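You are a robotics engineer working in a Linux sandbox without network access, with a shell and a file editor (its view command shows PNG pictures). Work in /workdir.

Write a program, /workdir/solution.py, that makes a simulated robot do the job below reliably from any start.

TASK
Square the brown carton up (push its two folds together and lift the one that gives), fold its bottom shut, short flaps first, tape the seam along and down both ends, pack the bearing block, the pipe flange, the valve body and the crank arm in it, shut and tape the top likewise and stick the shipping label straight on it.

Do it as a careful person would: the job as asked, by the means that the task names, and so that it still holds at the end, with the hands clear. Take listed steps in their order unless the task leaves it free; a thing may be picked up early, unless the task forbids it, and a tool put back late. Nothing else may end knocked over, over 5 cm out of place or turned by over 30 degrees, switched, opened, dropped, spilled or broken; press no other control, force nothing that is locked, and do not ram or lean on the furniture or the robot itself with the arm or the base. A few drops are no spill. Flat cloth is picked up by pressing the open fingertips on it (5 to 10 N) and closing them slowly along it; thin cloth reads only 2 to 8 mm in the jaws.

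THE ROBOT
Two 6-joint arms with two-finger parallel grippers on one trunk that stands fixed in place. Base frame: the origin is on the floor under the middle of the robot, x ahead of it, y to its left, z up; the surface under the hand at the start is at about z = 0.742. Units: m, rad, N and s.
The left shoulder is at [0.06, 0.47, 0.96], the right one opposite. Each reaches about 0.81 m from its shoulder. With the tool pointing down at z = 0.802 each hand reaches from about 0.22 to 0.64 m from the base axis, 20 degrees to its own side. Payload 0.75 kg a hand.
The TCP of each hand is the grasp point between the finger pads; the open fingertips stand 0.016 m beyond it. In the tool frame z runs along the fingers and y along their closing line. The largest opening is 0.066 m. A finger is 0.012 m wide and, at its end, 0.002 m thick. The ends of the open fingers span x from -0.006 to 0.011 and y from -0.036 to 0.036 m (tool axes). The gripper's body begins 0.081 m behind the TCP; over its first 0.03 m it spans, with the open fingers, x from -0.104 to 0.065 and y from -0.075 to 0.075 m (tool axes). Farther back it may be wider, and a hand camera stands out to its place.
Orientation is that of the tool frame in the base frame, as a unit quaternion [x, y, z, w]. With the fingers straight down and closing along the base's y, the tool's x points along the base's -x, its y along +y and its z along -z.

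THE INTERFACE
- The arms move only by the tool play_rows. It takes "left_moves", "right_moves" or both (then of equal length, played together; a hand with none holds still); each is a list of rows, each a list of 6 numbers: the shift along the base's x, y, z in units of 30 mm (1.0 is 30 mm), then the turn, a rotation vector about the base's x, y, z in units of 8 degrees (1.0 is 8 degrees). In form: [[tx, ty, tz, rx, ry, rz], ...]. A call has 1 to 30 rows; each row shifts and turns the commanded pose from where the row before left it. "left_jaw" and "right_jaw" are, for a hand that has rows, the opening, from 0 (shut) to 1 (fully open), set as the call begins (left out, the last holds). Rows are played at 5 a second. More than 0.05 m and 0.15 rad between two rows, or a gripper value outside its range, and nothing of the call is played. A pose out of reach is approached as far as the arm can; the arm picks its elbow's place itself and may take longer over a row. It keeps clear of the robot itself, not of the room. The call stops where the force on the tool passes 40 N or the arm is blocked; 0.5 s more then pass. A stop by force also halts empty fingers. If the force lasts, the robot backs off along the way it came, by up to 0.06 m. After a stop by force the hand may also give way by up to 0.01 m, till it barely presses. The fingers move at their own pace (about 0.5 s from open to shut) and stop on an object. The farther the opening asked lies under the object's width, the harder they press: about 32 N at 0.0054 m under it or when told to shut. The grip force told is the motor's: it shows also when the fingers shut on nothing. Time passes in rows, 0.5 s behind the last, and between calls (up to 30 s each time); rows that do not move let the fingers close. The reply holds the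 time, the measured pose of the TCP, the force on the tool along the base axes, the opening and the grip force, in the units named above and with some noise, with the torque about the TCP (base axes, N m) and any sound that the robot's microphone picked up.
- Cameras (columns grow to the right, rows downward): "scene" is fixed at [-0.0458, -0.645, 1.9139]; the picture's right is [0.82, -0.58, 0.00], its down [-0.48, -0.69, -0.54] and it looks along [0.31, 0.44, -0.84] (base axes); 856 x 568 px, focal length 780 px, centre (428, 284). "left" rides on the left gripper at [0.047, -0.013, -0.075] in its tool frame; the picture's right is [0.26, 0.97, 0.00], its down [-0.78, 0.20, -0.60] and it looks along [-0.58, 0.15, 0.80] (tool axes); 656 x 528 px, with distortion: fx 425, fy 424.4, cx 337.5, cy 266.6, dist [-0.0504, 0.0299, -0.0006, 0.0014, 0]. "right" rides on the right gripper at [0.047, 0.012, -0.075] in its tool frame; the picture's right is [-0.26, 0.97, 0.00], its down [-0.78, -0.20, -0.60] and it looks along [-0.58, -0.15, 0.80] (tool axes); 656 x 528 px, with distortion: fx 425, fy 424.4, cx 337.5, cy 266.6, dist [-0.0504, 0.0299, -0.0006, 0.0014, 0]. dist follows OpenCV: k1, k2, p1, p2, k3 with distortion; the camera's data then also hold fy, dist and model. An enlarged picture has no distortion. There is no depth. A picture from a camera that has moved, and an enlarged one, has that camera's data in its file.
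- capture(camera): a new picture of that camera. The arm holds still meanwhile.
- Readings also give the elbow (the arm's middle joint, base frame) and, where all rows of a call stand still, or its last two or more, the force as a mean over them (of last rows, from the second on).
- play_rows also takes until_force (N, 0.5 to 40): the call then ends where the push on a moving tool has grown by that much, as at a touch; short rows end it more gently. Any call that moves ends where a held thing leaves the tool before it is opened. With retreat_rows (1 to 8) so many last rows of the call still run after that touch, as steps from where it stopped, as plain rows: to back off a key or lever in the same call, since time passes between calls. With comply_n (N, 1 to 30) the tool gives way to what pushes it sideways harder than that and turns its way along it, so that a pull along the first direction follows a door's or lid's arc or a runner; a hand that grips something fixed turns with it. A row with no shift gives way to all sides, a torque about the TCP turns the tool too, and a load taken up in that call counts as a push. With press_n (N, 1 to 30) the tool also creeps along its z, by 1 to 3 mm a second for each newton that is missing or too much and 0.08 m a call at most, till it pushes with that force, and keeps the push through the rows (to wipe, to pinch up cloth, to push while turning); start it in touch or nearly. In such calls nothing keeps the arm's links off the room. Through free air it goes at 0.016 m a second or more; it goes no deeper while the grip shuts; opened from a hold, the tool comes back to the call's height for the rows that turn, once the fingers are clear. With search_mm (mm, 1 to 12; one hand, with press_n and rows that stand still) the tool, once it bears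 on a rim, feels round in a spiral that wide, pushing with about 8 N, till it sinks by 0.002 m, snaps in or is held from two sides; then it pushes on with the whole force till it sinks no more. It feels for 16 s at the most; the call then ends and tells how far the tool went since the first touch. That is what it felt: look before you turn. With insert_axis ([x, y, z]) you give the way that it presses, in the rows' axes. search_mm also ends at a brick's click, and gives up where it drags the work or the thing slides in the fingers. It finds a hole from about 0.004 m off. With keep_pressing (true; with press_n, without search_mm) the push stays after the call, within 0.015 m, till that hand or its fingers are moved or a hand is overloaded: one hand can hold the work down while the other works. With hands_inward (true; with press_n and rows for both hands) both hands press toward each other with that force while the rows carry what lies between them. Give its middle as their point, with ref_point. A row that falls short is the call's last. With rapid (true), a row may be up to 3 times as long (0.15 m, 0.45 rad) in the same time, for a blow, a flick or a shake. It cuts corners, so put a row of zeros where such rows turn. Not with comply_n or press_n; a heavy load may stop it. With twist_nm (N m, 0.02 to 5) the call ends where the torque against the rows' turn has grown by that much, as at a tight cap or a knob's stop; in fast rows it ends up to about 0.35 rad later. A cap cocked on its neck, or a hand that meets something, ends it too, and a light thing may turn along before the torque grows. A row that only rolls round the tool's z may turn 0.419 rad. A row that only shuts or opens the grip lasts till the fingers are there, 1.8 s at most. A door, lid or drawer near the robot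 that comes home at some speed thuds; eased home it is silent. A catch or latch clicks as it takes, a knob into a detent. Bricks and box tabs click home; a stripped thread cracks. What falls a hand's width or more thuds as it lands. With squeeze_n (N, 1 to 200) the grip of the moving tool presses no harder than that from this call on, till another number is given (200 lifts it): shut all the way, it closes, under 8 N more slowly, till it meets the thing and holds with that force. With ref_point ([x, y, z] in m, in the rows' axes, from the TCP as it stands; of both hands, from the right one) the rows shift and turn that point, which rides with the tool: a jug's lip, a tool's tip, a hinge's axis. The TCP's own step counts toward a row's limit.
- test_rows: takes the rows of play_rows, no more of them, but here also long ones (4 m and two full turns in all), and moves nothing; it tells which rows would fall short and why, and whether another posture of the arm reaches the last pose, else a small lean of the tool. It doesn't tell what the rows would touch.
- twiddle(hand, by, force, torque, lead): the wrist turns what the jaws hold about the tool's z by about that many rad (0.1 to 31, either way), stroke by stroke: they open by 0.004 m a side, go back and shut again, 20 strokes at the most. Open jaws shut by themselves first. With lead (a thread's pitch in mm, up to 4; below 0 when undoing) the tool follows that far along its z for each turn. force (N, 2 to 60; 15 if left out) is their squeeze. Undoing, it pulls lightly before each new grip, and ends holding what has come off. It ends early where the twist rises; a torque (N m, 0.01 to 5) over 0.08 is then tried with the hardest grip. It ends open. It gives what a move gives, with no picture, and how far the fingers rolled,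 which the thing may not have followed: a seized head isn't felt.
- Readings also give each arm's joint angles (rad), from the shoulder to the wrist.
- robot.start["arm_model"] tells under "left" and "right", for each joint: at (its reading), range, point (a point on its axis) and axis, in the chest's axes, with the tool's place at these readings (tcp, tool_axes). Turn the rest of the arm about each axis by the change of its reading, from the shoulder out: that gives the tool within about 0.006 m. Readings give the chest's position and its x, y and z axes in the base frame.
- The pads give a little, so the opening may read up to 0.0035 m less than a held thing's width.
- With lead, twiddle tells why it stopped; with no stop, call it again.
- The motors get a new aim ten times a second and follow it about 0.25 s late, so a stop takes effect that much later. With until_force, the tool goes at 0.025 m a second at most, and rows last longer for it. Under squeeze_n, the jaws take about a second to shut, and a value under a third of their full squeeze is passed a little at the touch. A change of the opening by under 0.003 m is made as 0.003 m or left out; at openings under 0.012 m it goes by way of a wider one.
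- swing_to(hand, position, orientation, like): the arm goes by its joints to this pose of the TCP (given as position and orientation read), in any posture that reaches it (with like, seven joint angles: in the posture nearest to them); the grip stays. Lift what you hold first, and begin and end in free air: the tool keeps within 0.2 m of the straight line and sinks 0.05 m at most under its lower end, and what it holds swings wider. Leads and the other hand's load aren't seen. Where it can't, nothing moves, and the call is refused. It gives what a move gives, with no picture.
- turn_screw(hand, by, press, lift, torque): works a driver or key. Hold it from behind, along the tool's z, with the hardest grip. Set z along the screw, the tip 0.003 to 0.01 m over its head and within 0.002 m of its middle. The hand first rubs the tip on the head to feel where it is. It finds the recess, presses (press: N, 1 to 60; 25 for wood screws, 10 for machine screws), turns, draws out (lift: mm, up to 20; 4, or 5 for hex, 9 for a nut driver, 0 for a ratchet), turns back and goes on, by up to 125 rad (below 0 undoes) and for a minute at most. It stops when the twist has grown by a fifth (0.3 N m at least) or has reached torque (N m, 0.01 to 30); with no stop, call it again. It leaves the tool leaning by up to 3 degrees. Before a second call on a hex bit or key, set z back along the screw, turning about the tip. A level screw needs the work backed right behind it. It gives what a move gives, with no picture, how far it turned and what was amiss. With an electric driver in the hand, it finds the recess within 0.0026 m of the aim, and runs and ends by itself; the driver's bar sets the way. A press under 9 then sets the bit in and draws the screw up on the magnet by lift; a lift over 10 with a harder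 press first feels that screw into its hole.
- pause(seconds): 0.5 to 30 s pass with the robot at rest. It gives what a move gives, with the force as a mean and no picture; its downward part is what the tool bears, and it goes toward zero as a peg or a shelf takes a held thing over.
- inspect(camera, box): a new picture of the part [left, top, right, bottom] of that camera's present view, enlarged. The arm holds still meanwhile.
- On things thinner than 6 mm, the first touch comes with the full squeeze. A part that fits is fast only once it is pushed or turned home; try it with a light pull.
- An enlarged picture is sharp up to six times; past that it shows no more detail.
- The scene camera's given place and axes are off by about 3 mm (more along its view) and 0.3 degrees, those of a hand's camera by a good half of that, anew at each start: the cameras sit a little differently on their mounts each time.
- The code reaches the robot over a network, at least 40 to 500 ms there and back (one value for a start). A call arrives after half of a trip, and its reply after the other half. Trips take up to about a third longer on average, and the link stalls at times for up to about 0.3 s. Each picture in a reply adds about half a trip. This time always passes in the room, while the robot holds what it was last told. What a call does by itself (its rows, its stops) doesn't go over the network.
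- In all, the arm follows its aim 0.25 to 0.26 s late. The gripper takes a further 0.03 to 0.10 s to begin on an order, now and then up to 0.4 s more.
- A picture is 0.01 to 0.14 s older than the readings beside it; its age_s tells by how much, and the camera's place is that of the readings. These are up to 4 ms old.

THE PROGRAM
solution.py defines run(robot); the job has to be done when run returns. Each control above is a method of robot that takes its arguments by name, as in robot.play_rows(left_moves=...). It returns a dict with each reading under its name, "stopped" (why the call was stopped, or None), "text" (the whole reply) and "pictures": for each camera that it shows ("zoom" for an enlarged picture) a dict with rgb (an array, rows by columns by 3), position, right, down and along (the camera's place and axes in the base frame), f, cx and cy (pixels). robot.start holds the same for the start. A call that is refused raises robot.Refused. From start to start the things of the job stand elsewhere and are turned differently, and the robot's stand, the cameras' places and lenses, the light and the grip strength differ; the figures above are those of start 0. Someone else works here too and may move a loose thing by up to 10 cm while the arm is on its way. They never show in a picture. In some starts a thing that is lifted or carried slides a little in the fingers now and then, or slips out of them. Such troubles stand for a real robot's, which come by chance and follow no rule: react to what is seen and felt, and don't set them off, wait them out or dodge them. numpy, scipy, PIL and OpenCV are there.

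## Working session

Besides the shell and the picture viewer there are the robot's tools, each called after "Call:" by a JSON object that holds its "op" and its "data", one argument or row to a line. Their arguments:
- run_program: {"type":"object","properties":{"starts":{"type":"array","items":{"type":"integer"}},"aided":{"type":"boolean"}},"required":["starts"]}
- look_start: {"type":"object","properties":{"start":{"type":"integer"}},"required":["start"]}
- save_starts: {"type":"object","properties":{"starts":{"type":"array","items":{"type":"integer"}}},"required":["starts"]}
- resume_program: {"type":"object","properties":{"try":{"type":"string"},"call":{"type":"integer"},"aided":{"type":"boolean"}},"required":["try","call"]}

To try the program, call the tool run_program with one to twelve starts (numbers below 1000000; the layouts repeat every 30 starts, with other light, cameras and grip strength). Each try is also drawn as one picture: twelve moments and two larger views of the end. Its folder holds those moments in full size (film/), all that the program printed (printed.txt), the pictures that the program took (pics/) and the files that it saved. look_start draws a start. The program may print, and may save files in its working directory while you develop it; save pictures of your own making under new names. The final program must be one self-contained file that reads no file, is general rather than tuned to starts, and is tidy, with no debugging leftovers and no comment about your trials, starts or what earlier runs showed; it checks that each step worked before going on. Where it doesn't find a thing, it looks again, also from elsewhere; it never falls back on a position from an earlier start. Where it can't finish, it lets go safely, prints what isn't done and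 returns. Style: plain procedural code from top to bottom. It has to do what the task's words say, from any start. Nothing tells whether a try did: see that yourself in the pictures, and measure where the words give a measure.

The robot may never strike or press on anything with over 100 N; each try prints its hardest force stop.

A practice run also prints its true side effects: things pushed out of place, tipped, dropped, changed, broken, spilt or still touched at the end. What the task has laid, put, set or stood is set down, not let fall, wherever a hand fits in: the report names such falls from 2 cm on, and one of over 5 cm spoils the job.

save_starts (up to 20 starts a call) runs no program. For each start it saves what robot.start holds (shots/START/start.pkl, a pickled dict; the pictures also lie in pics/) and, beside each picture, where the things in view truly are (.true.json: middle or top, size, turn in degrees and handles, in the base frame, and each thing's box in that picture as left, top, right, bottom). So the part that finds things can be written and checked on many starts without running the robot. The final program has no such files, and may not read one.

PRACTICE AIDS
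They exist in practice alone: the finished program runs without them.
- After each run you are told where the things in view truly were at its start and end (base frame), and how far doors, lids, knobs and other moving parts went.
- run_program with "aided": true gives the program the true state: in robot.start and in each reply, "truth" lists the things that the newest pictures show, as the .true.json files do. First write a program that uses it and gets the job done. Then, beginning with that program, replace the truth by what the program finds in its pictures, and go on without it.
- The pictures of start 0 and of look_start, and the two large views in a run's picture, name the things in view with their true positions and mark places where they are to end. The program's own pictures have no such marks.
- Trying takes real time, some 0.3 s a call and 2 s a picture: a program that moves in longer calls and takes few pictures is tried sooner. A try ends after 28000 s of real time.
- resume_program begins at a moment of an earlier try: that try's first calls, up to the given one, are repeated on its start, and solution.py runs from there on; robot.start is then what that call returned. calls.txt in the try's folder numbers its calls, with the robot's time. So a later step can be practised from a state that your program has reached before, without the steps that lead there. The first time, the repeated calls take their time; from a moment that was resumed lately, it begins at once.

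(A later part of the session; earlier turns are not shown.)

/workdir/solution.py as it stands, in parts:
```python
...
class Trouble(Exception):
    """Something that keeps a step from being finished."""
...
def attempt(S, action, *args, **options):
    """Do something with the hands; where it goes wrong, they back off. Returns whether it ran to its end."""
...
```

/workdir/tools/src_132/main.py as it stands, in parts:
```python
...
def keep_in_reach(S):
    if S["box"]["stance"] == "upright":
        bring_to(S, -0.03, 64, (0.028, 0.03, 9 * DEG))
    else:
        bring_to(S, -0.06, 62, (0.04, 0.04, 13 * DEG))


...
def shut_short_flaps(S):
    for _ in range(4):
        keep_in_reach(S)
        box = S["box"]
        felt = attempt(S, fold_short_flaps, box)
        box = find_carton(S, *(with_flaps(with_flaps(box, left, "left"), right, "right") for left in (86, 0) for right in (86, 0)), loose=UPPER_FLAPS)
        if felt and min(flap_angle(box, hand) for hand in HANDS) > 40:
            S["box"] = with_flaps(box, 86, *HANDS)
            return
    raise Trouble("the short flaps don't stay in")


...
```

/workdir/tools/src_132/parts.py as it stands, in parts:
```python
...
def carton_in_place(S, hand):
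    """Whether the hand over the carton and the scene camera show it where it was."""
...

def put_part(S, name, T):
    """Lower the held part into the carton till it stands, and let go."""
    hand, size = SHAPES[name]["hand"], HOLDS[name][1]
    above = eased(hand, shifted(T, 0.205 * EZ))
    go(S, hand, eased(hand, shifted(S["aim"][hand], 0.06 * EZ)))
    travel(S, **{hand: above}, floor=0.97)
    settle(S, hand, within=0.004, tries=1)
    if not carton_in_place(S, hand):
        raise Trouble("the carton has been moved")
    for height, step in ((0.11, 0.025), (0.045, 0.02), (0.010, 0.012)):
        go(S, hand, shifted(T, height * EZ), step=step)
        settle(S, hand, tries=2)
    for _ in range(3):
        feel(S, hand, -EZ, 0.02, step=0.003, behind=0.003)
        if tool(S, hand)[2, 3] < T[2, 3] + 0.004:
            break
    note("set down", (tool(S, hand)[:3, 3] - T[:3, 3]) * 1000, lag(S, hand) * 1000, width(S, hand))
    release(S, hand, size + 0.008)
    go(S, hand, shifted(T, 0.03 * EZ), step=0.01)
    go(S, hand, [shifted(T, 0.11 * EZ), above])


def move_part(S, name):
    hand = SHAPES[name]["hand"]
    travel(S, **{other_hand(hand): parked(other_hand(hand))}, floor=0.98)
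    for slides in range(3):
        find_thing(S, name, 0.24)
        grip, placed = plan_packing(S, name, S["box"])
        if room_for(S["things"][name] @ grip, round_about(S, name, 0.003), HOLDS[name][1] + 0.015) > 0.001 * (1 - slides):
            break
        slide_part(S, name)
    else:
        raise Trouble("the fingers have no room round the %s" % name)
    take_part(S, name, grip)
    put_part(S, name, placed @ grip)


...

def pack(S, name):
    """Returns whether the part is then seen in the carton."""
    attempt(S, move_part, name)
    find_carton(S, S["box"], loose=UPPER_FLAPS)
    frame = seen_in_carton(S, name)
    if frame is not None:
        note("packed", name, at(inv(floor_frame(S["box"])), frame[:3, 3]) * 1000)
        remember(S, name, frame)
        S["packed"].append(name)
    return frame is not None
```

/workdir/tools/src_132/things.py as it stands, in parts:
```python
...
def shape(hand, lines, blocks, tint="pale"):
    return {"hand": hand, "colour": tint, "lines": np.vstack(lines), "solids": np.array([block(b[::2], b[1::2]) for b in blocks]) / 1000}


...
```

```bash
cd /workdir && python3 - <<'E'
import cv2,glob,numpy as np
out=[]
for run in ('130_start7022','130_start7043','130_start7044'):
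    fs=sorted(glob.glob('runs/%s/f_*.png'%run))
    two=[f for f in fs if 1050<cv2.imread(f).shape[1]<1150]
    print(run,len(fs),[f[-7:-4] for f in two])
    out+=two[-4:]
rows=[np.hstack([cv2.resize(cv2.imread(f),(660,240)) for f in out[i:i+2]]) for i in range(0,12,2)]
cv2.imwrite('/tmp/m.png',np.vstack(rows))
E
grep -n "scene known" src/*.py
```

```text
130_start7022 47 ['012', '030', '035', '040', '045']
130_start7043 45 ['012', '028', '033', '038', '043']
130_start7044 47 ['013', '030', '035', '040', '045']
src/dev.py:35:    S.setdefault('cast',{c:np.zeros(2) for c in (*HANDS,'scene')});S.setdefault('scene known',True);S.setdefault('grip',None);S.setdefault('taken',{});S.setdefault("gun's place",S['things'].get('tape gun'))
src/survey.py:84:        S["errors"], S["errors cov"], S["scene known"] = np.zeros(len(ERRORS_SPREAD)), np.diag(ERRORS_SPREAD ** 2), True
src/survey.py:119:    S["scene known"] = shares[0] > 0.85
src/survey.py:120:    S["errors"][:6] *= S["scene known"]
src/vision.py:45:        view["jitter"] = np.repeat([0.0005, 0.0008], 3) if S["scene known"] else ERRORS_SPREAD[:6]
```

View /tmp/m.png

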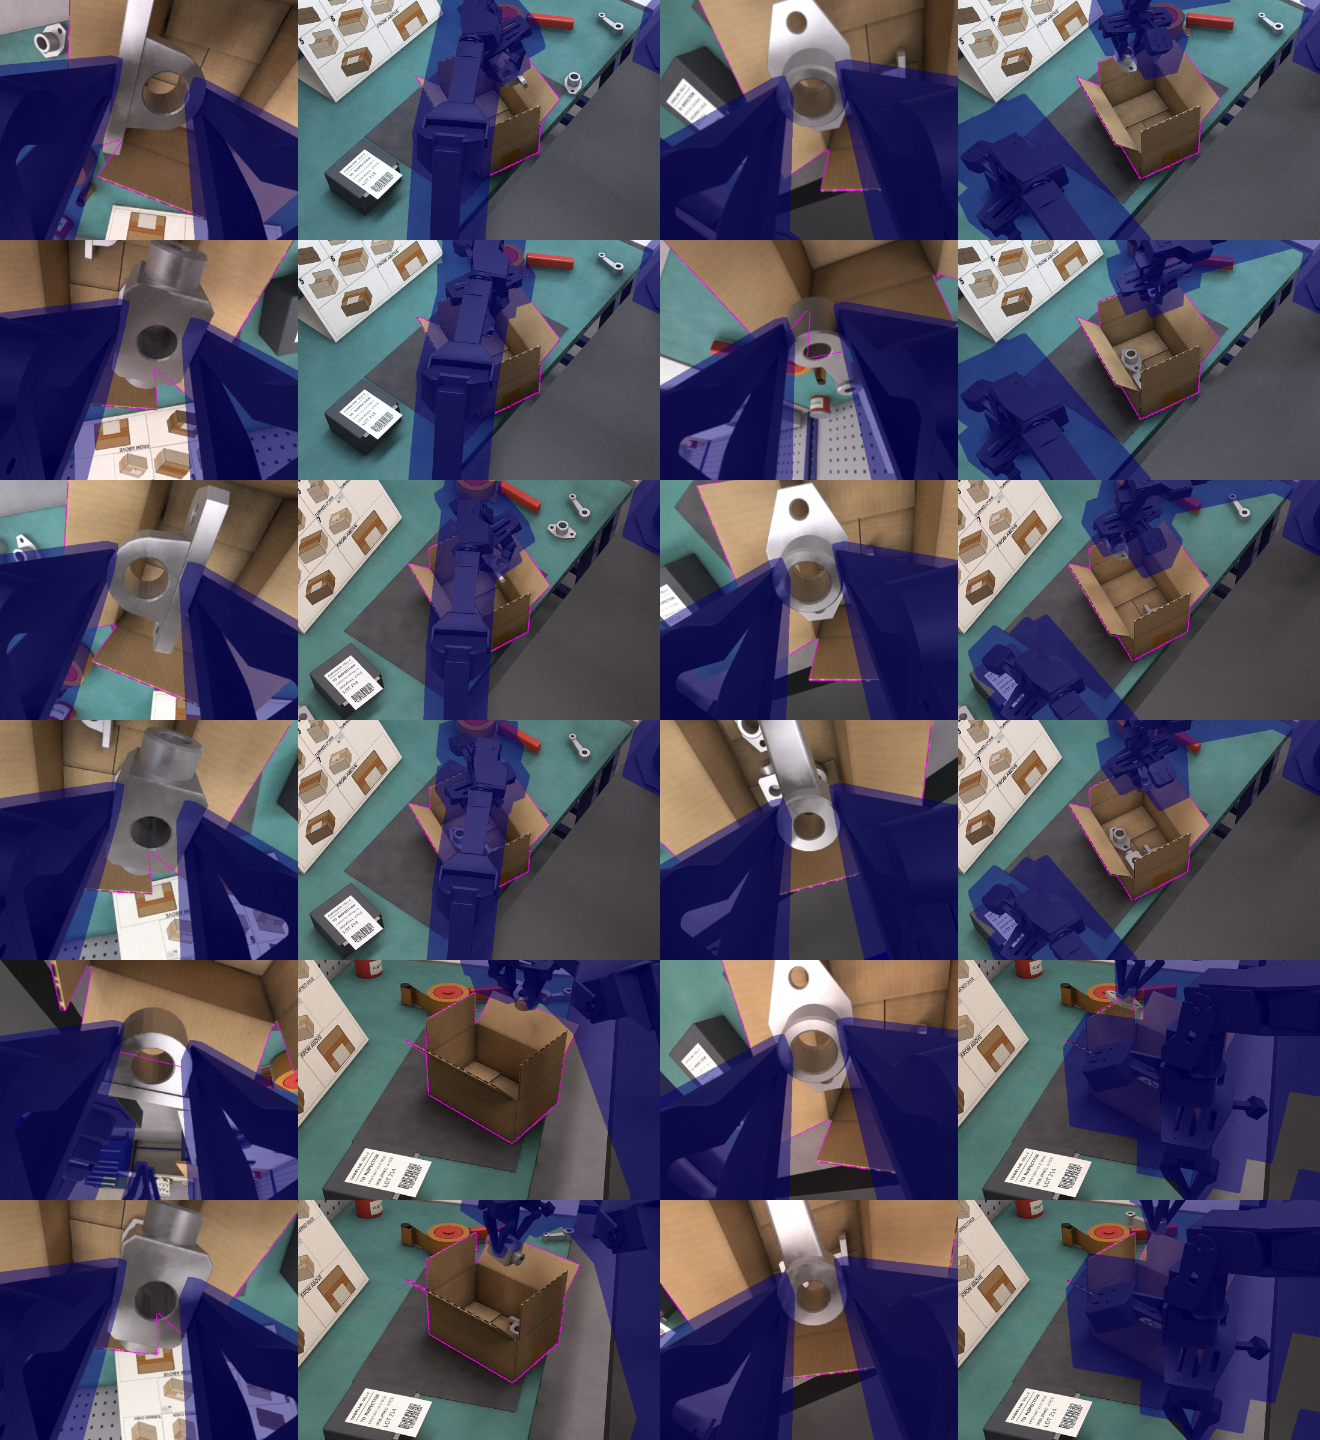

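```bash
cd /workdir && python3 - <<'E'
p='src/parts.py'; s=open(p).read()
for old,new in (('def put_part(S, name, T):','def put_part(S, name, T, wary):'),
 ('    if not carton_in_place(S, hand):\n        raise Trouble("the carton has been moved")','    if wary and not carton_in_place(S, hand):\n        raise Trouble("the carton isn\'t seen at its place")'),
 ('def move_part(S, name):','def move_part(S, name, wary):'),
 ('put_part(S, name, placed @ grip)','put_part(S, name, placed @ grip, wary)'),
 ('def pack(S, name):\n    """Returns whether the part is then seen in the carton."""\n    attempt(S, move_part, name)',
  'def pack(S, name, wary):\n    """Returns whether the part is then seen in the carton. A wary hand looks at the carton once more before it goes in."""\n    attempt(S, move_part, name, wary)')):
    assert old in s,old; s=s.replace(old,new)
open(p,'w').write(s)
p='src/main.py'; s=open(p).read()
old='''        for _ in range(4):
            keep_in_reach(S)
            if pack(S, name):
'''
new='''        for tries in range(4):
            keep_in_reach(S)
            if pack(S, name, wary=tries == 0):
'''
assert old in s; s=s.replace(old,new); open(p,'w').write(s)
E
python3 tools/build.py && python3 -c "import solution; print('ok')" && cp solution.py tools/built_132.py && rm -rf tools/src_132 && cp -r src tools/src_132 && md5sum solution.py && grep -n "wary" solution.py && grep -n "open(\|pickle\|import " solution.py
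```

```text
unused: [] twice: []
2874 lines, longest 128
ok
6128cb5ab9613344d4f35e4ac0034282  solution.py
1858:def put_part(S, name, T, wary):
1865:    if wary and not carton_in_place(S, hand):
1879:def move_part(S, name, wary):
1891:    put_part(S, name, placed @ grip, wary)
1911:def pack(S, name, wary):
1912:    """Returns whether the part is then seen in the carton. A wary hand looks at the carton once more before it goes in."""
1913:    attempt(S, move_part, name, wary)
2835:            if pack(S, name, wary=tries == 0):
7:import numpy as np
8:import cv2
9:from scipy.spatial.transform import Rotation
2545:def break_open(S, low, high, mat):
2628:        if not break_open(S, low, high, wedge(S, high)[2]):
```

Call:
{"op": "run_program", "data": {
  "starts": [8010,8012,8014,8015,8019,8022,8025,8031,8032,8034,8036,8039]
}}

```text
start 8010: the program ran to its end; ended at 1584 s after 842 calls; force stops 0; side effects: none; picture: runs/132_start8010/film.png
truly, at the start (base frame, m): brown carton middle [0.445, 0.017, 0.744], turned -87.0 degrees; bearing block middle [0.39, 0.24, 0.754], turned 95.0 degrees; brown carton inside top [0.401, 0.015, 0.82], turned -87.0 degrees; pipe flange middle [0.354, -0.331, 0.756], turned -84.0 degrees; valve body middle [0.444, 0.35, 0.757], turned -10.0 degrees; crank arm middle [0.36, -0.424, 0.752], turned 10.0 degrees; shipping label middle [0.546, 0.272, 0.815], turned -98.0 degrees; label feeder middle [0.572, 0.268, 0.777], turned -98.0 degrees; brown carton left wall middle [0.444, 0.052, 0.75], turned to 2.0 degrees (shut 90.0, open 0.0); brown carton left bottom flap middle [0.359, 0.048, 0.75], turned to 0.0 degrees (shut 90.0, open 0.0); brown carton back bottom flap middle [0.364, -0.137, 0.753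], turned to 0.0 degrees (shut 90.0, open 0.0); brown carton left top flap middle [0.528, 0.057, 0.75], turned to 0.0 degrees (shut 90.0, open 0.0); brown carton front bottom flap middle [0.357, 0.013, 0.744], turned to 0.0 degrees (shut 90.0, open 0.0); brown carton back wall middle [0.453, -0.132, 0.753], turned to 178.0 degrees (shut 90.0, open 0.0); brown carton front top flap middle [0.534, 0.022, 0.744], turned to 0.0 degrees (shut 90.0, open 0.0); brown carton back top flap middle [0.542, -0.128, 0.753], turned to 0.0 degrees (shut 90.0, open 0.0)
truly, at the end (base frame, m): brown carton middle [0.436, 0.048, 0.794], turned -26.0 degrees; shipping label middle [0.422, 0.013, 0.847], turned -115.0 degrees; brown carton back wall middle [0.372, -0.091, 0.794], turned to 90.7 degrees (shut 90.0, open 0.0); label feeder middle [0.572, 0.268, 0.777], turned -98.0 degrees; brown carton back top flap middle [0.388, -0.057, 0.845], turned to 89.4 degrees (shut 90.0, open 0.0); red tape gun middle [0.594, -0.41, 0.769], turned -11.0 degrees; brown carton left top flap middle [0.338, 0.01, 0.841], turned to 90.0 degrees (shut 90.0, open 0.0); brown carton left wall middle [0.303, 0.026, 0.794], turned to 89.3 degrees (shut 90.0, open 0.0); brown carton front top flap middle [0.42, 0.014, 0.845], turned to 90.3 degrees (shut 90.0, open 0.0)
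truly, parts that move: brown carton left wall turns from 90 (shut) to 0 (open) degrees: 2 at the start, 2 to 135 on the way, 89.3 at the end; brown carton left bottom flap turns from 90 (shut) to 0 (open) degrees: 0 at the start, 0 to 151.8 on the way, 89.7 at the end; brown carton back bottom flap turns from 90 (shut) to 0 (open) degrees: 0 at the start, 0 to 90.4 on the way, 90 at the end; brown carton left top flap turns from 90 (shut) to 0 (open) degrees: 0 at the start, 0 to 138.6 on the way, 90 at the end; brown carton front bottom flap turns from 90 (shut) to 0 (open) degrees: 0 at the start, 0 to 90.4 on the way, 90 at the end; brown carton back wall turns from 90 (shut) to 0 (open) degrees: 178 at the start, 45 to 178 on the way, 90.7 at the end; brown carton front top flap turns from 90 (shut) to 0 (open) degrees: 0 at the start, -81.3 to 90.3 on the way, 90.3 at the end; brown carton back top flap turns from 90 (shut) to 0 (open) degrees: 0 at the start, -80.5 to 90.3 on the way, 89.4 at the end
The carton is packed, taped and labelled.

start 8012: the program ran to its end; ended at 1292 s after 869 calls; force stops 0; side effects: none; picture: runs/132_start8012/film.png
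truly, at the start (base frame, m): brown carton middle [0.43, 0.025, 0.744], turned -90.0 degrees; bearing block middle [0.435, 0.369, 0.754], turned -28.0 degrees; brown carton inside top [0.385, 0.025, 0.82], turned -90.0 degrees; pipe flange middle [0.273, -0.281, 0.757], turned -61.0 degrees; valve body middle [0.286, 0.367, 0.757], turned -24.0 degrees; crank arm middle [0.311, -0.532, 0.752], turned -16.0 degrees; shipping label middle [0.45, 0.26, 0.815], turned -90.0 degrees; brown carton back bottom flap middle [0.341, -0.125, 0.753], turned to 0.0 degrees (shut 90.0, open 0.0); brown carton left bottom flap middle [0.345, 0.06, 0.75], turned to 0.0 degrees (shut 90.0, open 0.0); brown carton back wall middle [0.43, -0.125, 0.753], turned to 178.0 degrees (shut 90.0, open 0.0); brown carton left wall middle [0.43, 0.06, 0.75], turned to 2.0 degrees (shut 90.0, open 0.0); brown carton front bottom flap middle [0.341, 0.025, 0.744], turned to 0.0 degrees (shut 90.0, open 0.0); label feeder middle [0.476, 0.26, 0.777], turned -90.0 degrees; brown carton back top flap middle [0.519, -0.125, 0.753], turned to 0.0 degrees (shut 90.0, open 0.0); brown carton left top flap middle [0.515, 0.06, 0.75], turned to 0.0 degrees (shut 90.0, open 0.0); brown carton front top flap middle [0.519, 0.025, 0.744], turned to 0.0 degrees (shut 90.0, open 0.0)
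truly, at the end (base frame, m): brown carton middle [0.381, 0.041, 0.794], turned -25.0 degrees; shipping label middle [0.363, 0.001, 0.847], turned -115.0 degrees; label feeder middle [0.476, 0.26, 0.777], turned -90.0 degrees; red tape gun middle [0.508, -0.365, 0.769], turned 29.0 degrees; brown carton back wall middle [0.317, -0.099, 0.794], turned to 90.9 degrees (shut 90.0, open 0.0); brown carton back top flap middle [0.334, -0.064, 0.845], turned to 89.9 degrees (shut 90.0, open 0.0); brown carton right top flap middle [0.416, -0.061, 0.841], turned to 90.0 degrees (shut 90.0, open 0.0); brown carton right wall middle [0.45, -0.077, 0.794], turned to 89.1 degrees (shut 90.0, open 0.0); brown carton left top flap middle [0.283, 0.003, 0.841], turned to 90.0 degrees (shut 90.0, open 0.0); brown carton left wall middle [0.248, 0.019, 0.794], turned to 89.1 degrees (shut 90.0, open 0.0); brown carton front top flap middle [0.365, 0.007, 0.845], turned to 90.3 degrees (shut 90.0, open 0.0)
truly, parts that move: brown carton back bottom flap turns from 90 (shut) to 0 (open) degrees: 0 at the start, -1.4 to 90.3 on the way, 90 at the end; brown carton left bottom flap turns from 90 (shut) to 0 (open) degrees: 0 at the start, 0 to 142.7 on the way, 89.7 at the end; brown carton back wall turns from 90 (shut) to 0 (open) degrees: 178 at the start, 45 to 178 on the way, 90.9 at the end; brown carton left wall turns from 90 (shut) to 0 (open) degrees: 2 at the start, 2 to 135 on the way, 89.1 at the end; brown carton front bottom flap turns from 90 (shut) to 0 (open) degrees: 0 at the start, -2.6 to 90.3 on the way, 90 at the end; brown carton back top flap turns from 90 (shut) to 0 (open) degrees: 0 at the start, -79.8 to 90.3 on the way, 89.9 at the end; brown carton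 left top flap turns from 90 (shut) to 0 (open) degrees: 0 at the start, 0 to 138.6 on the way, 90 at the end; brown carton front top flap turns from 90 (shut) to 0 (open) degrees: 0 at the start, -81.8 to 90.3 on the way, 90.3 at the end
the arms were stopped in row 3 (right hand): the held thing left the tool; the commanded pose is now the measured one
The carton is packed, taped and labelled.

start 8014: the program ran to its end; ended at 1565 s after 851 calls; force stops 0; side effects: none; picture: runs/132_start8014/film.png
truly, at the start (base frame, m): brown carton middle [0.369, 0.056, 0.744], turned -82.0 degrees; bearing block middle [0.286, 0.263, 0.754], turned 142.0 degrees; brown carton inside top [0.325, 0.051, 0.82], turned -82.0 degrees; pipe flange middle [0.251, -0.331, 0.756], turned -84.0 degrees; valve body middle [0.288, 0.428, 0.757], turned 72.0 degrees; crank arm middle [0.245, -0.459, 0.752], turned 70.0 degrees; shipping label middle [0.469, 0.303, 0.815], turned -69.0 degrees; brown carton left wall middle [0.365, 0.091, 0.75], turned to 2.0 degrees (shut 90.0, open 0.0); brown carton left top flap middle [0.449, 0.103, 0.75], turned to 0.0 degrees (shut 90.0, open 0.0); label feeder middle [0.493, 0.312, 0.777], turned -69.0 degrees; brown carton left bottom flap middle [0.28, 0.08, 0.75], turned to 0.0 degrees (shut 90.0, open 0.0); brown carton front top flap middle [0.457, 0.068, 0.744], turned to 0.0 degrees (shut 90.0, open 0.0); brown carton front bottom flap middle [0.281, 0.045, 0.744], turned to 0.0 degrees (shut 90.0, open 0.0); brown carton back bottom flap middle [0.301, -0.104, 0.753], turned to 0.0 degrees (shut 90.0, open 0.0); brown carton back wall middle [0.389, -0.092, 0.753], turned to 178.0 degrees (shut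 90.0, open 0.0); brown carton back top flap middle [0.477, -0.08, 0.753], turned to 0.0 degrees (shut 90.0, open 0.0)
truly, at the end (base frame, m): brown carton middle [0.385, 0.045, 0.794], turned -26.0 degrees; shipping label middle [0.371, 0.009, 0.847], turned -116.0 degrees; red tape gun middle [0.464, -0.363, 0.769], turned 30.0 degrees; label feeder middle [0.493, 0.312, 0.777], turned -69.0 degrees; brown carton back wall middle [0.32, -0.094, 0.794], turned to 91.1 degrees (shut 90.0, open 0.0); brown carton back top flap middle [0.336, -0.06, 0.845], turned to 89.6 degrees (shut 90.0, open 0.0); brown carton right top flap middle [0.418, -0.058, 0.841], turned to 90.0 degrees (shut 90.0, open 0.0); brown carton left top flap middle [0.287, 0.008, 0.841], turned to 90.0 degrees (shut 90.0, open 0.0); brown carton left wall middle [0.252, 0.025, 0.794], turned to 88.9 degrees (shut 90.0, open 0.0); brown carton front top flap middle [0.368, 0.01, 0.845], turned to 90.3 degrees (shut 90.0, open 0.0); brown carton right wall middle [0.453, -0.074, 0.794], turned to 88.9 degrees (shut 90.0, open 0.0)
truly, parts that move: brown carton left wall turns from 90 (shut) to 0 (open) degrees: 2 at the start, 2 to 135 on the way, 88.9 at the end; brown carton left top flap turns from 90 (shut) to 0 (open) degrees: 0 at the start, 0 to 144.9 on the way, 90 at the end; brown carton left bottom flap turns from 90 (shut) to 0 (open) degrees: 0 at the start, 0 to 142.2 on the way, 89.7 at the end; brown carton front top flap turns from 90 (shut) to 0 (open) degrees: 0 at the start, -82.3 to 90.4 on the way, 90.3 at the end; brown carton front bottom flap turns from 90 (shut) to 0 (open) degrees: 0 at the start, -6.7 to 90.3 on the way, 90 at the end; brown carton back bottom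 flap turns from 90 (shut) to 0 (open) degrees: 0 at the start, -0.4 to 90.3 on the way, 90 at the end; brown carton back wall turns from 90 (shut) to 0 (open) degrees: 178 at the start, 45 to 178 on the way, 91.1 at the end; brown carton back top flap turns from 90 (shut) to 0 (open) degrees: 0 at the start, -81.5 to 90.4 on the way, 89.6 at the end
The carton is packed, taped and labelled.

start 8015: the program ran to its end; ended at 1348 s after 889 calls; force stops 0; side effects: none; picture: runs/132_start8015/film.png
truly, at the start (base frame, m): brown carton middle [0.393, 0.111, 0.744], turned -86.0 degrees; bearing block middle [0.299, 0.334, 0.754], turned -116.0 degrees; brown carton inside top [0.349, 0.108, 0.82], turned -86.0 degrees; pipe flange middle [0.313, -0.282, 0.756], turned -96.0 degrees; valve body middle [0.421, 0.488, 0.757], turned -31.0 degrees; crank arm middle [0.322, -0.432, 0.752], turned 94.0 degrees; shipping label middle [0.401, 0.351, 0.815], turned -91.0 degrees; label feeder middle [0.427, 0.351, 0.777], turned -91.0 degrees; brown carton back bottom flap middle [0.316, -0.045, 0.753], turned to 0.0 degrees (shut 90.0, open 0.0); brown carton back wall middle [0.405, -0.038, 0.753], turned to 178.0 degrees (shut 90.0, open 0.0); brown carton front bottom flap middle [0.305, 0.104, 0.744], turned to 0.0 degrees (shut 90.0, open 0.0); brown carton left bottom flap middle [0.306, 0.14, 0.75], turned to 0.0 degrees (shut 90.0, open 0.0); brown carton left top flap middle [0.475, 0.153, 0.75], turned to 0.0 degrees (shut 90.0, open 0.0); brown carton left wall middle [0.391, 0.146, 0.75], turned to 2.0 degrees (shut 90.0, open 0.0); brown carton back top flap middle [0.493, -0.032, 0.753], turned to 0.0 degrees (shut 90.0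, open 0.0); brown carton front top flap middle [0.482, 0.118, 0.744], turned to 0.0 degrees (shut 90.0, open 0.0)
truly, at the end (base frame, m): brown carton middle [0.382, 0.045, 0.794], turned -26.0 degrees; shipping label middle [0.366, 0.007, 0.847], turned -116.0 degrees; label feeder middle [0.427, 0.351, 0.777], turned -91.0 degrees; brown carton back wall middle [0.318, -0.095, 0.794], turned to 91.4 degrees (shut 90.0, open 0.0); brown carton back top flap middle [0.335, -0.061, 0.845], turned to 90.0 degrees (shut 90.0, open 0.0); red tape gun middle [0.557, -0.362, 0.769], turned -3.0 degrees; brown carton left top flap middle [0.284, 0.008, 0.841], turned to 90.0 degrees (shut 90.0, open 0.0); brown carton right wall middle [0.451, -0.074, 0.794], turned to 88.6 degrees (shut 90.0, open 0.0); brown carton left wall middle [0.249, 0.024, 0.794], turned to 88.6 degrees (shut 90.0, open 0.0); brown carton front top flap middle [0.365, 0.011, 0.845], turned to 90.3 degrees (shut 90.0, open 0.0)
truly, parts that move: brown carton back bottom flap turns from 90 (shut) to 0 (open) degrees: 0 at the start, -2.2 to 90.4 on the way, 90 at the end; brown carton back wall turns from 90 (shut) to 0 (open) degrees: 178 at the start, 45 to 178 on the way, 91.4 at the end; brown carton front bottom flap turns from 90 (shut) to 0 (open) degrees: 0 at the start, -1.8 to 90.3 on the way, 90 at the end; brown carton left bottom flap turns from 90 (shut) to 0 (open) degrees: 0 at the start, 0 to 151.5 on the way, 89.7 at the end; brown carton left top flap turns from 90 (shut) to 0 (open) degrees: 0 at the start, 0 to 142.3 on the way, 90 at the end; brown carton left wall turns from 90 (shut) to 0 (open) degrees: 2 at the start, 2 to 135 on the way, 88.6 at the end; brown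 carton back top flap turns from 90 (shut) to 0 (open) degrees: 0 at the start, -80.5 to 90.3 on the way, 90 at the end; brown carton front top flap turns from 90 (shut) to 0 (open) degrees: 0 at the start, -80.1 to 90.3 on the way, 90.3 at the end
The carton is packed, taped and labelled.

start 8019: the program ran to its end; ended at 1507 s after 962 calls; force stops 0; side effects: none; picture: runs/132_start8019/film.png
truly, at the start (base frame, m): brown carton middle [0.405, 0.058, 0.744], turned -66.0 degrees; bearing block middle [0.249, 0.287, 0.754], turned -5.0 degrees; brown carton inside top [0.365, 0.04, 0.82], turned -66.0 degrees; pipe flange middle [0.269, -0.305, 0.756], turned -87.0 degrees; valve body middle [0.26, 0.481, 0.757], turned -19.0 degrees; crank arm middle [0.251, -0.424, 0.752], turned 101.0 degrees; shipping label middle [0.399, 0.354, 0.815], turned -61.0 degrees; label feeder middle [0.422, 0.367, 0.777], turned -61.0 degrees; brown carton back bottom flap middle [0.385, -0.115, 0.753], turned to 0.0 degrees (shut 90.0, open 0.0); brown carton right bottom flap middle [0.403, -0.146, 0.746], turned to -0.0 degrees (shut 90.0, open 0.0); brown carton back wall middle [0.467, -0.079, 0.753], turned to 178.0 degrees (shut 90.0, open 0.0); brown carton left top flap middle [0.469, 0.124, 0.75], turned to 0.0 degrees (shut 90.0, open 0.0); brown carton front bottom flap middle [0.324, 0.022, 0.744], turned to 0.0 degrees (shut 90.0, open 0.0); brown carton left bottom flap middle [0.314, 0.055, 0.75], turned to 0.0 degrees (shut 90.0, open 0.0); brown carton front top flap middle [0.487, 0.094, 0.744], turned to 0.0 degrees (shut 90.0, open 0.0); brown carton left wall middle [0.391, 0.09, 0.75], turned to 2.0 degrees (shut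 90.0, open 0.0)
truly, at the end (base frame, m): brown carton middle [0.377, 0.051, 0.794], turned -25.0 degrees; shipping label middle [0.36, 0.013, 0.847], turned -115.0 degrees; label feeder middle [0.422, 0.367, 0.777], turned -61.0 degrees; red tape gun middle [0.475, -0.334, 0.769], turned 5.0 degrees; brown carton back wall middle [0.315, -0.089, 0.794], turned to 90.8 degrees (shut 90.0, open 0.0); brown carton back top flap middle [0.331, -0.054, 0.845], turned to 89.9 degrees (shut 90.0, open 0.0); brown carton right top flap middle [0.413, -0.05, 0.841], turned to 90.0 degrees (shut 90.0, open 0.0); brown carton right wall middle [0.448, -0.066, 0.794], turned to 89.2 degrees (shut 90.0, open 0.0); brown carton left top flap middle [0.279, 0.012, 0.841], turned to 90.0 degrees (shut 90.0, open 0.0); brown carton back bottom flap middle [0.331, -0.054, 0.744], turned to 90.0 degrees (shut 90.0, open 0.0); brown carton front top flap middle [0.361, 0.017, 0.845], turned to 90.3 degrees (shut 90.0, open 0.0); brown carton left wall middle [0.244, 0.028, 0.794], turned to 89.2 degrees (shut 90.0, open 0.0)
truly, parts that move: brown carton back bottom flap turns from 90 (shut) to 0 (open) degrees: 0 at the start, 0 to 90.4 on the way, 90 at the end; brown carton right bottom flap turns from 90 (shut) to 0 (open) degrees: -0 at the start, -0 to 143.4 on the way, 89.7 at the end; brown carton back wall turns from 90 (shut) to 0 (open) degrees: 178 at the start, 45 to 178 on the way, 90.8 at the end; brown carton left top flap turns from 90 (shut) to 0 (open) degrees: 0 at the start, 0 to 140.1 on the way, 90 at the end; brown carton front bottom flap turns from 90 (shut) to 0 (open) degrees: 0 at the start, 0 to 90.4 on the way, 90 at the end; brown carton left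 bottom flap turns from 90 (shut) to 0 (open) degrees: 0 at the start, 0 to 150.5 on the way, 89.7 at the end; brown carton front top flap turns from 90 (shut) to 0 (open) degrees: 0 at the start, -83.6 to 90.4 on the way, 90.3 at the end; brown carton left wall turns from 90 (shut) to 0 (open) degrees: 2 at the start, 2 to 135 on the way, 89.2 at the end
it found no way there; nothing moved
The carton is packed, taped and labelled.

start 8022: the program ran to its end; ended at 1330 s after 839 calls; force stops 0; side effects: none; picture: runs/132_start8022/film.png
truly, at the start (base frame, m): brown carton middle [0.492, -0.002, 0.744], turned -101.0 degrees; bearing block middle [0.325, 0.292, 0.754], turned -40.0 degrees; brown carton inside top [0.449, 0.007, 0.82], turned -101.0 degrees; pipe flange middle [0.319, -0.335, 0.756], turned -81.0 degrees; valve body middle [0.323, 0.441, 0.757], turned 88.0 degrees; crank arm middle [0.354, -0.49, 0.752], turned 42.0 degrees; shipping label middle [0.466, 0.357, 0.815], turned -88.0 degrees; brown carton back bottom flap middle [0.375, -0.131, 0.753], turned to 0.0 degrees (shut 90.0, open 0.0); brown carton front bottom flap middle [0.405, 0.016, 0.744], turned to 0.0 degrees (shut 90.0, open 0.0); brown carton back wall middle [0.463, -0.149, 0.753], turned to 178.0 degrees (shut 90.0, open 0.0); brown carton left bottom flap middle [0.416, 0.05, 0.75], turned to 0.0 degrees (shut 90.0, open 0.0); brown carton left wall middle [0.499, 0.033, 0.75], turned to 2.0 degrees (shut 90.0, open 0.0); brown carton back top flap middle [0.55, -0.166, 0.753], turned to 0.0 degrees (shut 90.0, open 0.0); brown carton front top flap middle [0.579, -0.019, 0.744], turned to 0.0 degrees (shut 90.0, open 0.0); brown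 carton left top flap middle [0.583, 0.016, 0.75], turned to 0.0 degrees (shut 90.0, open 0.0); label feeder middle [0.492, 0.358, 0.777], turned -88.0 degrees
truly, at the end (base frame, m): brown carton middle [0.381, 0.028, 0.794], turned -25.0 degrees; shipping label middle [0.367, -0.009, 0.847], turned -115.0 degrees; label feeder middle [0.492, 0.358, 0.777], turned -88.0 degrees; brown carton back wall middle [0.32, -0.113, 0.794], turned to 91.3 degrees (shut 90.0, open 0.0); brown carton back top flap middle [0.335, -0.078, 0.845], turned to 89.7 degrees (shut 90.0, open 0.0); red tape gun middle [0.541, -0.36, 0.769], turned -4.0 degrees; brown carton right top flap middle [0.417, -0.074, 0.841], turned to 90.0 degrees (shut 90.0, open 0.0); brown carton right wall middle [0.452, -0.089, 0.794], turned to 88.7 degrees (shut 90.0, open 0.0); brown carton left top flap middle [0.283, -0.011, 0.841], turned to 90.0 degrees (shut 90.0, open 0.0); brown carton front top flap middle [0.365, -0.007, 0.845], turned to 90.3 degrees (shut 90.0, open 0.0); brown carton left wall middle [0.248, 0.004, 0.794], turned to 88.7 degrees (shut 90.0, open 0.0)
truly, parts that move: brown carton back bottom flap turns from 90 (shut) to 0 (open) degrees: 0 at the start, -0.7 to 90.3 on the way, 90 at the end; brown carton front bottom flap turns from 90 (shut) to 0 (open) degrees: 0 at the start, 0 to 90.3 on the way, 90 at the end; brown carton back wall turns from 90 (shut) to 0 (open) degrees: 178 at the start, 45 to 178 on the way, 91.3 at the end; brown carton left bottom flap turns from 90 (shut) to 0 (open) degrees: 0 at the start, 0 to 142.7 on the way, 89.7 at the end; brown carton left wall turns from 90 (shut) to 0 (open) degrees: 2 at the start, 2 to 135 on the way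, 88.7 at the end; brown carton back top flap turns from 90 (shut) to 0 (open) degrees: 0 at the start, -79.3 to 90.3 on the way, 89.7 at the end; brown carton front top flap turns from 90 (shut) to 0 (open) degrees: 0 at the start, -83.6 to 90.3 on the way, 90.3 at the end; brown carton left top flap turns from 90 (shut) to 0 (open) degrees: 0 at the start, 0 to 138.7 on the way, 90 at the end
The carton is packed, taped and labelled.

start 8025: the program ran to its end; ended at 1754 s after 957 calls; force stops 0; side effects: none; picture: runs/132_start8025/film.png
truly, at the start (base frame, m): brown carton middle [0.404, -0.089, 0.744], turned -55.0 degrees; bearing block middle [0.323, 0.258, 0.754], turned 107.0 degrees; pipe flange middle [0.304, -0.331, 0.756], turned 169.0 degrees; valve body middle [0.486, 0.381, 0.757], turned 149.0 degrees; crank arm middle [0.332, -0.436, 0.752], turned 93.0 degrees; shipping label middle [0.405, 0.26, 0.815], turned -92.0 degrees; brown carton back bottom flap middle [0.418, -0.262, 0.753], turned to 0.0 degrees (shut 90.0, open 0.0); brown carton back wall middle [0.49, -0.211, 0.753], turned to 178.0 degrees (shut 90.0, open 0.0); red tape gun middle [0.532, -0.377, 0.769], turned 13.0 degrees; brown carton front bottom flap middle [0.331, -0.14, 0.744], turned to 0.0 degrees (shut 90.0, open 0.0); label feeder middle [0.431, 0.259, 0.777], turned -92.0 degrees; brown carton back top flap middle [0.563, -0.16, 0.753], turned to 0.0 degrees (shut 90.0, open 0.0); brown carton left bottom flap middle [0.314, -0.109, 0.75], turned to 0.0 degrees (shut 90.0, open 0.0); brown carton left wall middle [0.383, -0.06, 0.75], turned to 2.0 degrees (shut 90.0, open 0.0); brown carton left top flap middle [0.453, -0.011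, 0.75], turned to 0.0 degrees (shut 90.0, open 0.0); brown carton front top flap middle [0.476, -0.037, 0.744], turned to 0.0 degrees (shut 90.0, open 0.0)
truly, at the end (base frame, m): brown carton middle [0.373, 0.036, 0.794], turned -21.0 degrees; shipping label middle [0.363, -0.003, 0.847], turned -110.0 degrees; label feeder middle [0.431, 0.259, 0.777], turned -92.0 degrees; red tape gun middle [0.522, -0.386, 0.769], turned 32.0 degrees; brown carton back wall middle [0.322, -0.109, 0.794], turned to 91.2 degrees (shut 90.0, open 0.0); brown carton back top flap middle [0.335, -0.073, 0.845], turned to 89.7 degrees (shut 90.0, open 0.0); brown carton right top flap middle [0.416, -0.063, 0.841], turned to 90.0 degrees (shut 90.0, open 0.0); brown carton left top flap middle [0.279, -0.01, 0.841], turned to 90.0 degrees (shut 90.0, open 0.0); brown carton right wall middle [0.452, -0.076, 0.794], turned to 88.8 degrees (shut 90.0, open 0.0); brown carton front top flap middle [0.359, 0.0, 0.845], turned to 90.3 degrees (shut 90.0, open 0.0); brown carton left wall middle [0.242, 0.003, 0.794], turned to 88.8 degrees (shut 90.0, open 0.0)
truly, parts that move: brown carton back bottom flap turns from 90 (shut) to 0 (open) degrees: 0 at the start, -1.5 to 90.4 on the way, 90 at the end; brown carton back wall turns from 90 (shut) to 0 (open) degrees: 178 at the start, 45 to 178 on the way, 91.2 at the end; brown carton front bottom flap turns from 90 (shut) to 0 (open) degrees: 0 at the start, -1.5 to 90.4 on the way, 90 at the end; brown carton back top flap turns from 90 (shut) to 0 (open) degrees: 0 at the start, -79.5 to 90.3 on the way, 89.7 at the end; brown carton left bottom flap turns from 90 (shut) to 0 (open) degrees: 0 at the start, 0 to 154.3 on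 the way, 89.7 at the end; brown carton left wall turns from 90 (shut) to 0 (open) degrees: 2 at the start, 2 to 135 on the way, 88.8 at the end; brown carton left top flap turns from 90 (shut) to 0 (open) degrees: 0 at the start, 0 to 138.6 on the way, 90 at the end; brown carton front top flap turns from 90 (shut) to 0 (open) degrees: 0 at the start, -84.6 to 90.3 on the way, 90.3 at the end
the arms were stopped in row 9 (right hand): the held thing left the tool; the commanded pose is now the measured one
the tape gun has slipped out of the hand
The carton is packed, taped and labelled.

start 8031: the program ran to its end; ended at 1371 s after 849 calls; force stops 0; side effects: none; picture: runs/132_start8031/film.png
truly, at the start (base frame, m): brown carton middle [0.503, 0.02, 0.744], turned -105.0 degrees; bearing block middle [0.384, 0.289, 0.754], turned -172.0 degrees; pipe flange middle [0.362, -0.301, 0.756], turned -126.0 degrees; valve body middle [0.484, 0.417, 0.757], turned 72.0 degrees; crank arm middle [0.373, -0.415, 0.752], turned -101.0 degrees; shipping label middle [0.496, 0.261, 0.815], turned -78.0 degrees; label feeder middle [0.522, 0.267, 0.777], turned -78.0 degrees; brown carton left bottom flap middle [0.43, 0.076, 0.75], turned to 0.0 degrees (shut 90.0, open 0.0); brown carton left wall middle [0.512, 0.054, 0.75], turned to 2.0 degrees (shut 90.0, open 0.0); brown carton front bottom flap middle [0.417, 0.043, 0.744], turned to 0.0 degrees (shut 90.0, open 0.0); brown carton back bottom flap middle [0.378, -0.102, 0.753], turned to 0.0 degrees (shut 90.0, open 0.0); brown carton left top flap middle [0.594, 0.032, 0.75], turned to 0.0 degrees (shut 90.0, open 0.0); brown carton back wall middle [0.464, -0.124, 0.753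], turned to 178.0 degrees (shut 90.0, open 0.0); brown carton front top flap middle [0.588, -0.003, 0.744], turned to 0.0 degrees (shut 90.0, open 0.0); brown carton back top flap middle [0.55, -0.147, 0.753], turned to 0.0 degrees (shut 90.0, open 0.0)
truly, at the end (base frame, m): brown carton middle [0.433, 0.049, 0.794], turned -25.0 degrees; shipping label middle [0.42, 0.01, 0.847], turned -115.0 degrees; label feeder middle [0.522, 0.267, 0.777], turned -78.0 degrees; brown carton back wall middle [0.373, -0.092, 0.794], turned to 91.9 degrees (shut 90.0, open 0.0); brown carton back top flap middle [0.389, -0.058, 0.845], turned to 89.8 degrees (shut 90.0, open 0.0); red tape gun middle [0.6, -0.422, 0.769], turned -15.0 degrees; brown carton left top flap middle [0.336, 0.01, 0.841], turned to 90.0 degrees (shut 90.0, open 0.0); brown carton left wall middle [0.301, 0.025, 0.794], turned to 88.1 degrees (shut 90.0, open 0.0); brown carton right top flap middle [0.469, -0.053, 0.841], turned to 90.0 degrees (shut 90.0, open 0.0); brown carton front top flap middle [0.417, 0.015, 0.845], turned to 90.3 degrees (shut 90.0, open 0.0)
truly, parts that move: brown carton left bottom flap turns from 90 (shut) to 0 (open) degrees: 0 at the start, 0 to 148.6 on the way, 89.7 at the end; brown carton left wall turns from 90 (shut) to 0 (open) degrees: 2 at the start, 2 to 135 on the way, 88.1 at the end; brown carton front bottom flap turns from 90 (shut) to 0 (open) degrees: 0 at the start, -3.2 to 90.3 on the way, 90 at the end; brown carton back bottom flap turns from 90 (shut) to 0 (open) degrees: 0 at the start, -1.7 to 90.3 on the way, 90 at the end; brown carton left top flap turns from 90 (shut) to 0 (open) degrees: 0 at the start, 0 to 146.2 on the way, 90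 at the end; brown carton back wall turns from 90 (shut) to 0 (open) degrees: 178 at the start, 45 to 178 on the way, 91.9 at the end; brown carton front top flap turns from 90 (shut) to 0 (open) degrees: 0 at the start, -85.2 to 90.3 on the way, 90.3 at the end; brown carton back top flap turns from 90 (shut) to 0 (open) degrees: 0 at the start, -81.5 to 90.3 on the way, 89.8 at the end
the arms were stopped in row 3 (right hand): the held thing left the tool; the commanded pose is now the measured one
The carton is packed, taped and labelled.

start 8032: the program ran to its end; ended at 1395 s after 842 calls; force stops 0; side effects: none; picture: runs/132_start8032/film.png
truly, at the start (base frame, m): brown carton middle [0.415, 0.032, 0.744], turned -88.0 degrees; bearing block middle [0.253, 0.259, 0.754], turned -123.0 degrees; brown carton inside top [0.37, 0.031, 0.82], turned -88.0 degrees; pipe flange middle [0.241, -0.305, 0.756], turned -159.0 degrees; valve body middle [0.29, 0.429, 0.757], turned 100.0 degrees; crank arm middle [0.232, -0.454, 0.752], turned 74.0 degrees; shipping label middle [0.4, 0.31, 0.815], turned -90.0 degrees; brown carton back bottom flap middle [0.33, -0.12, 0.753], turned to 0.0 degrees (shut 90.0, open 0.0); brown carton back wall middle [0.419, -0.118, 0.753], turned to 178.0 degrees (shut 90.0, open 0.0); brown carton front bottom flap middle [0.326, 0.03, 0.744], turned to 0.0 degrees (shut 90.0, open 0.0); label feeder middle [0.426, 0.31, 0.777], turned -90.0 degrees; brown carton left bottom flap middle [0.329, 0.065, 0.75], turned to 0.0 degrees (shut 90.0, open 0.0); brown carton back top flap middle [0.508, -0.115, 0.753], turned to 0.0 degrees (shut 90.0, open 0.0); brown carton left wall middle [0.414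, 0.067, 0.75], turned to 2.0 degrees (shut 90.0, open 0.0); brown carton front top flap middle [0.504, 0.035, 0.744], turned to 0.0 degrees (shut 90.0, open 0.0); brown carton left top flap middle [0.499, 0.07, 0.75], turned to 0.0 degrees (shut 90.0, open 0.0)
truly, at the end (base frame, m): brown carton middle [0.38, 0.04, 0.794], turned -26.0 degrees; shipping label middle [0.365, 0.002, 0.847], turned -116.0 degrees; label feeder middle [0.426, 0.31, 0.777], turned -90.0 degrees; red tape gun middle [0.479, -0.332, 0.769], turned 0.0 degrees; brown carton back wall middle [0.316, -0.1, 0.794], turned to 91.6 degrees (shut 90.0, open 0.0); brown carton back top flap middle [0.333, -0.065, 0.845], turned to 90.0 degrees (shut 90.0, open 0.0); brown carton right top flap middle [0.414, -0.063, 0.841], turned to 90.0 degrees (shut 90.0, open 0.0); brown carton right wall middle [0.448, -0.08, 0.794], turned to 88.4 degrees (shut 90.0, open 0.0); brown carton left top flap middle [0.283, 0.004, 0.841], turned to 90.0 degrees (shut 90.0, open 0.0); brown carton left wall middle [0.248, 0.02, 0.794], turned to 88.4 degrees (shut 90.0, open 0.0); brown carton front top flap middle [0.364, 0.006, 0.845], turned to 90.3 degrees (shut 90.0, open 0.0)
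truly, parts that move: brown carton back bottom flap turns from 90 (shut) to 0 (open) degrees: 0 at the start, -1.1 to 90.4 on the way, 90 at the end; brown carton back wall turns from 90 (shut) to 0 (open) degrees: 178 at the start, 45 to 178 on the way, 91.6 at the end; brown carton front bottom flap turns from 90 (shut) to 0 (open) degrees: 0 at the start, 0 to 90.4 on the way, 90 at the end; brown carton left bottom flap turns from 90 (shut) to 0 (open) degrees: 0 at the start, 0 to 152.7 on the way, 89.7 at the end; brown carton back top flap turns from 90 (shut) to 0 (open) degrees: 0 at the start, -82.8 to 90.3 on the way, 90 at the end; brown carton left wall turns from 90 (shut) to 0 (open) degrees: 2 at the start, 2 to 135 on the way, 88.4 at the end; brown carton front top flap turns from 90 (shut) to 0 (open) degrees: 0 at the start, -80.5 to 90.3 on the way, 90.3 at the end; brown carton left top flap turns from 90 (shut) to 0 (open) degrees: 0 at the start, 0 to 138.7 on the way, 90 at the end
The carton is packed, taped and labelled.

start 8034: the program ran to its end; ended at 1435 s after 842 calls; force stops 0; side effects: none; picture: runs/132_start8034/film.png
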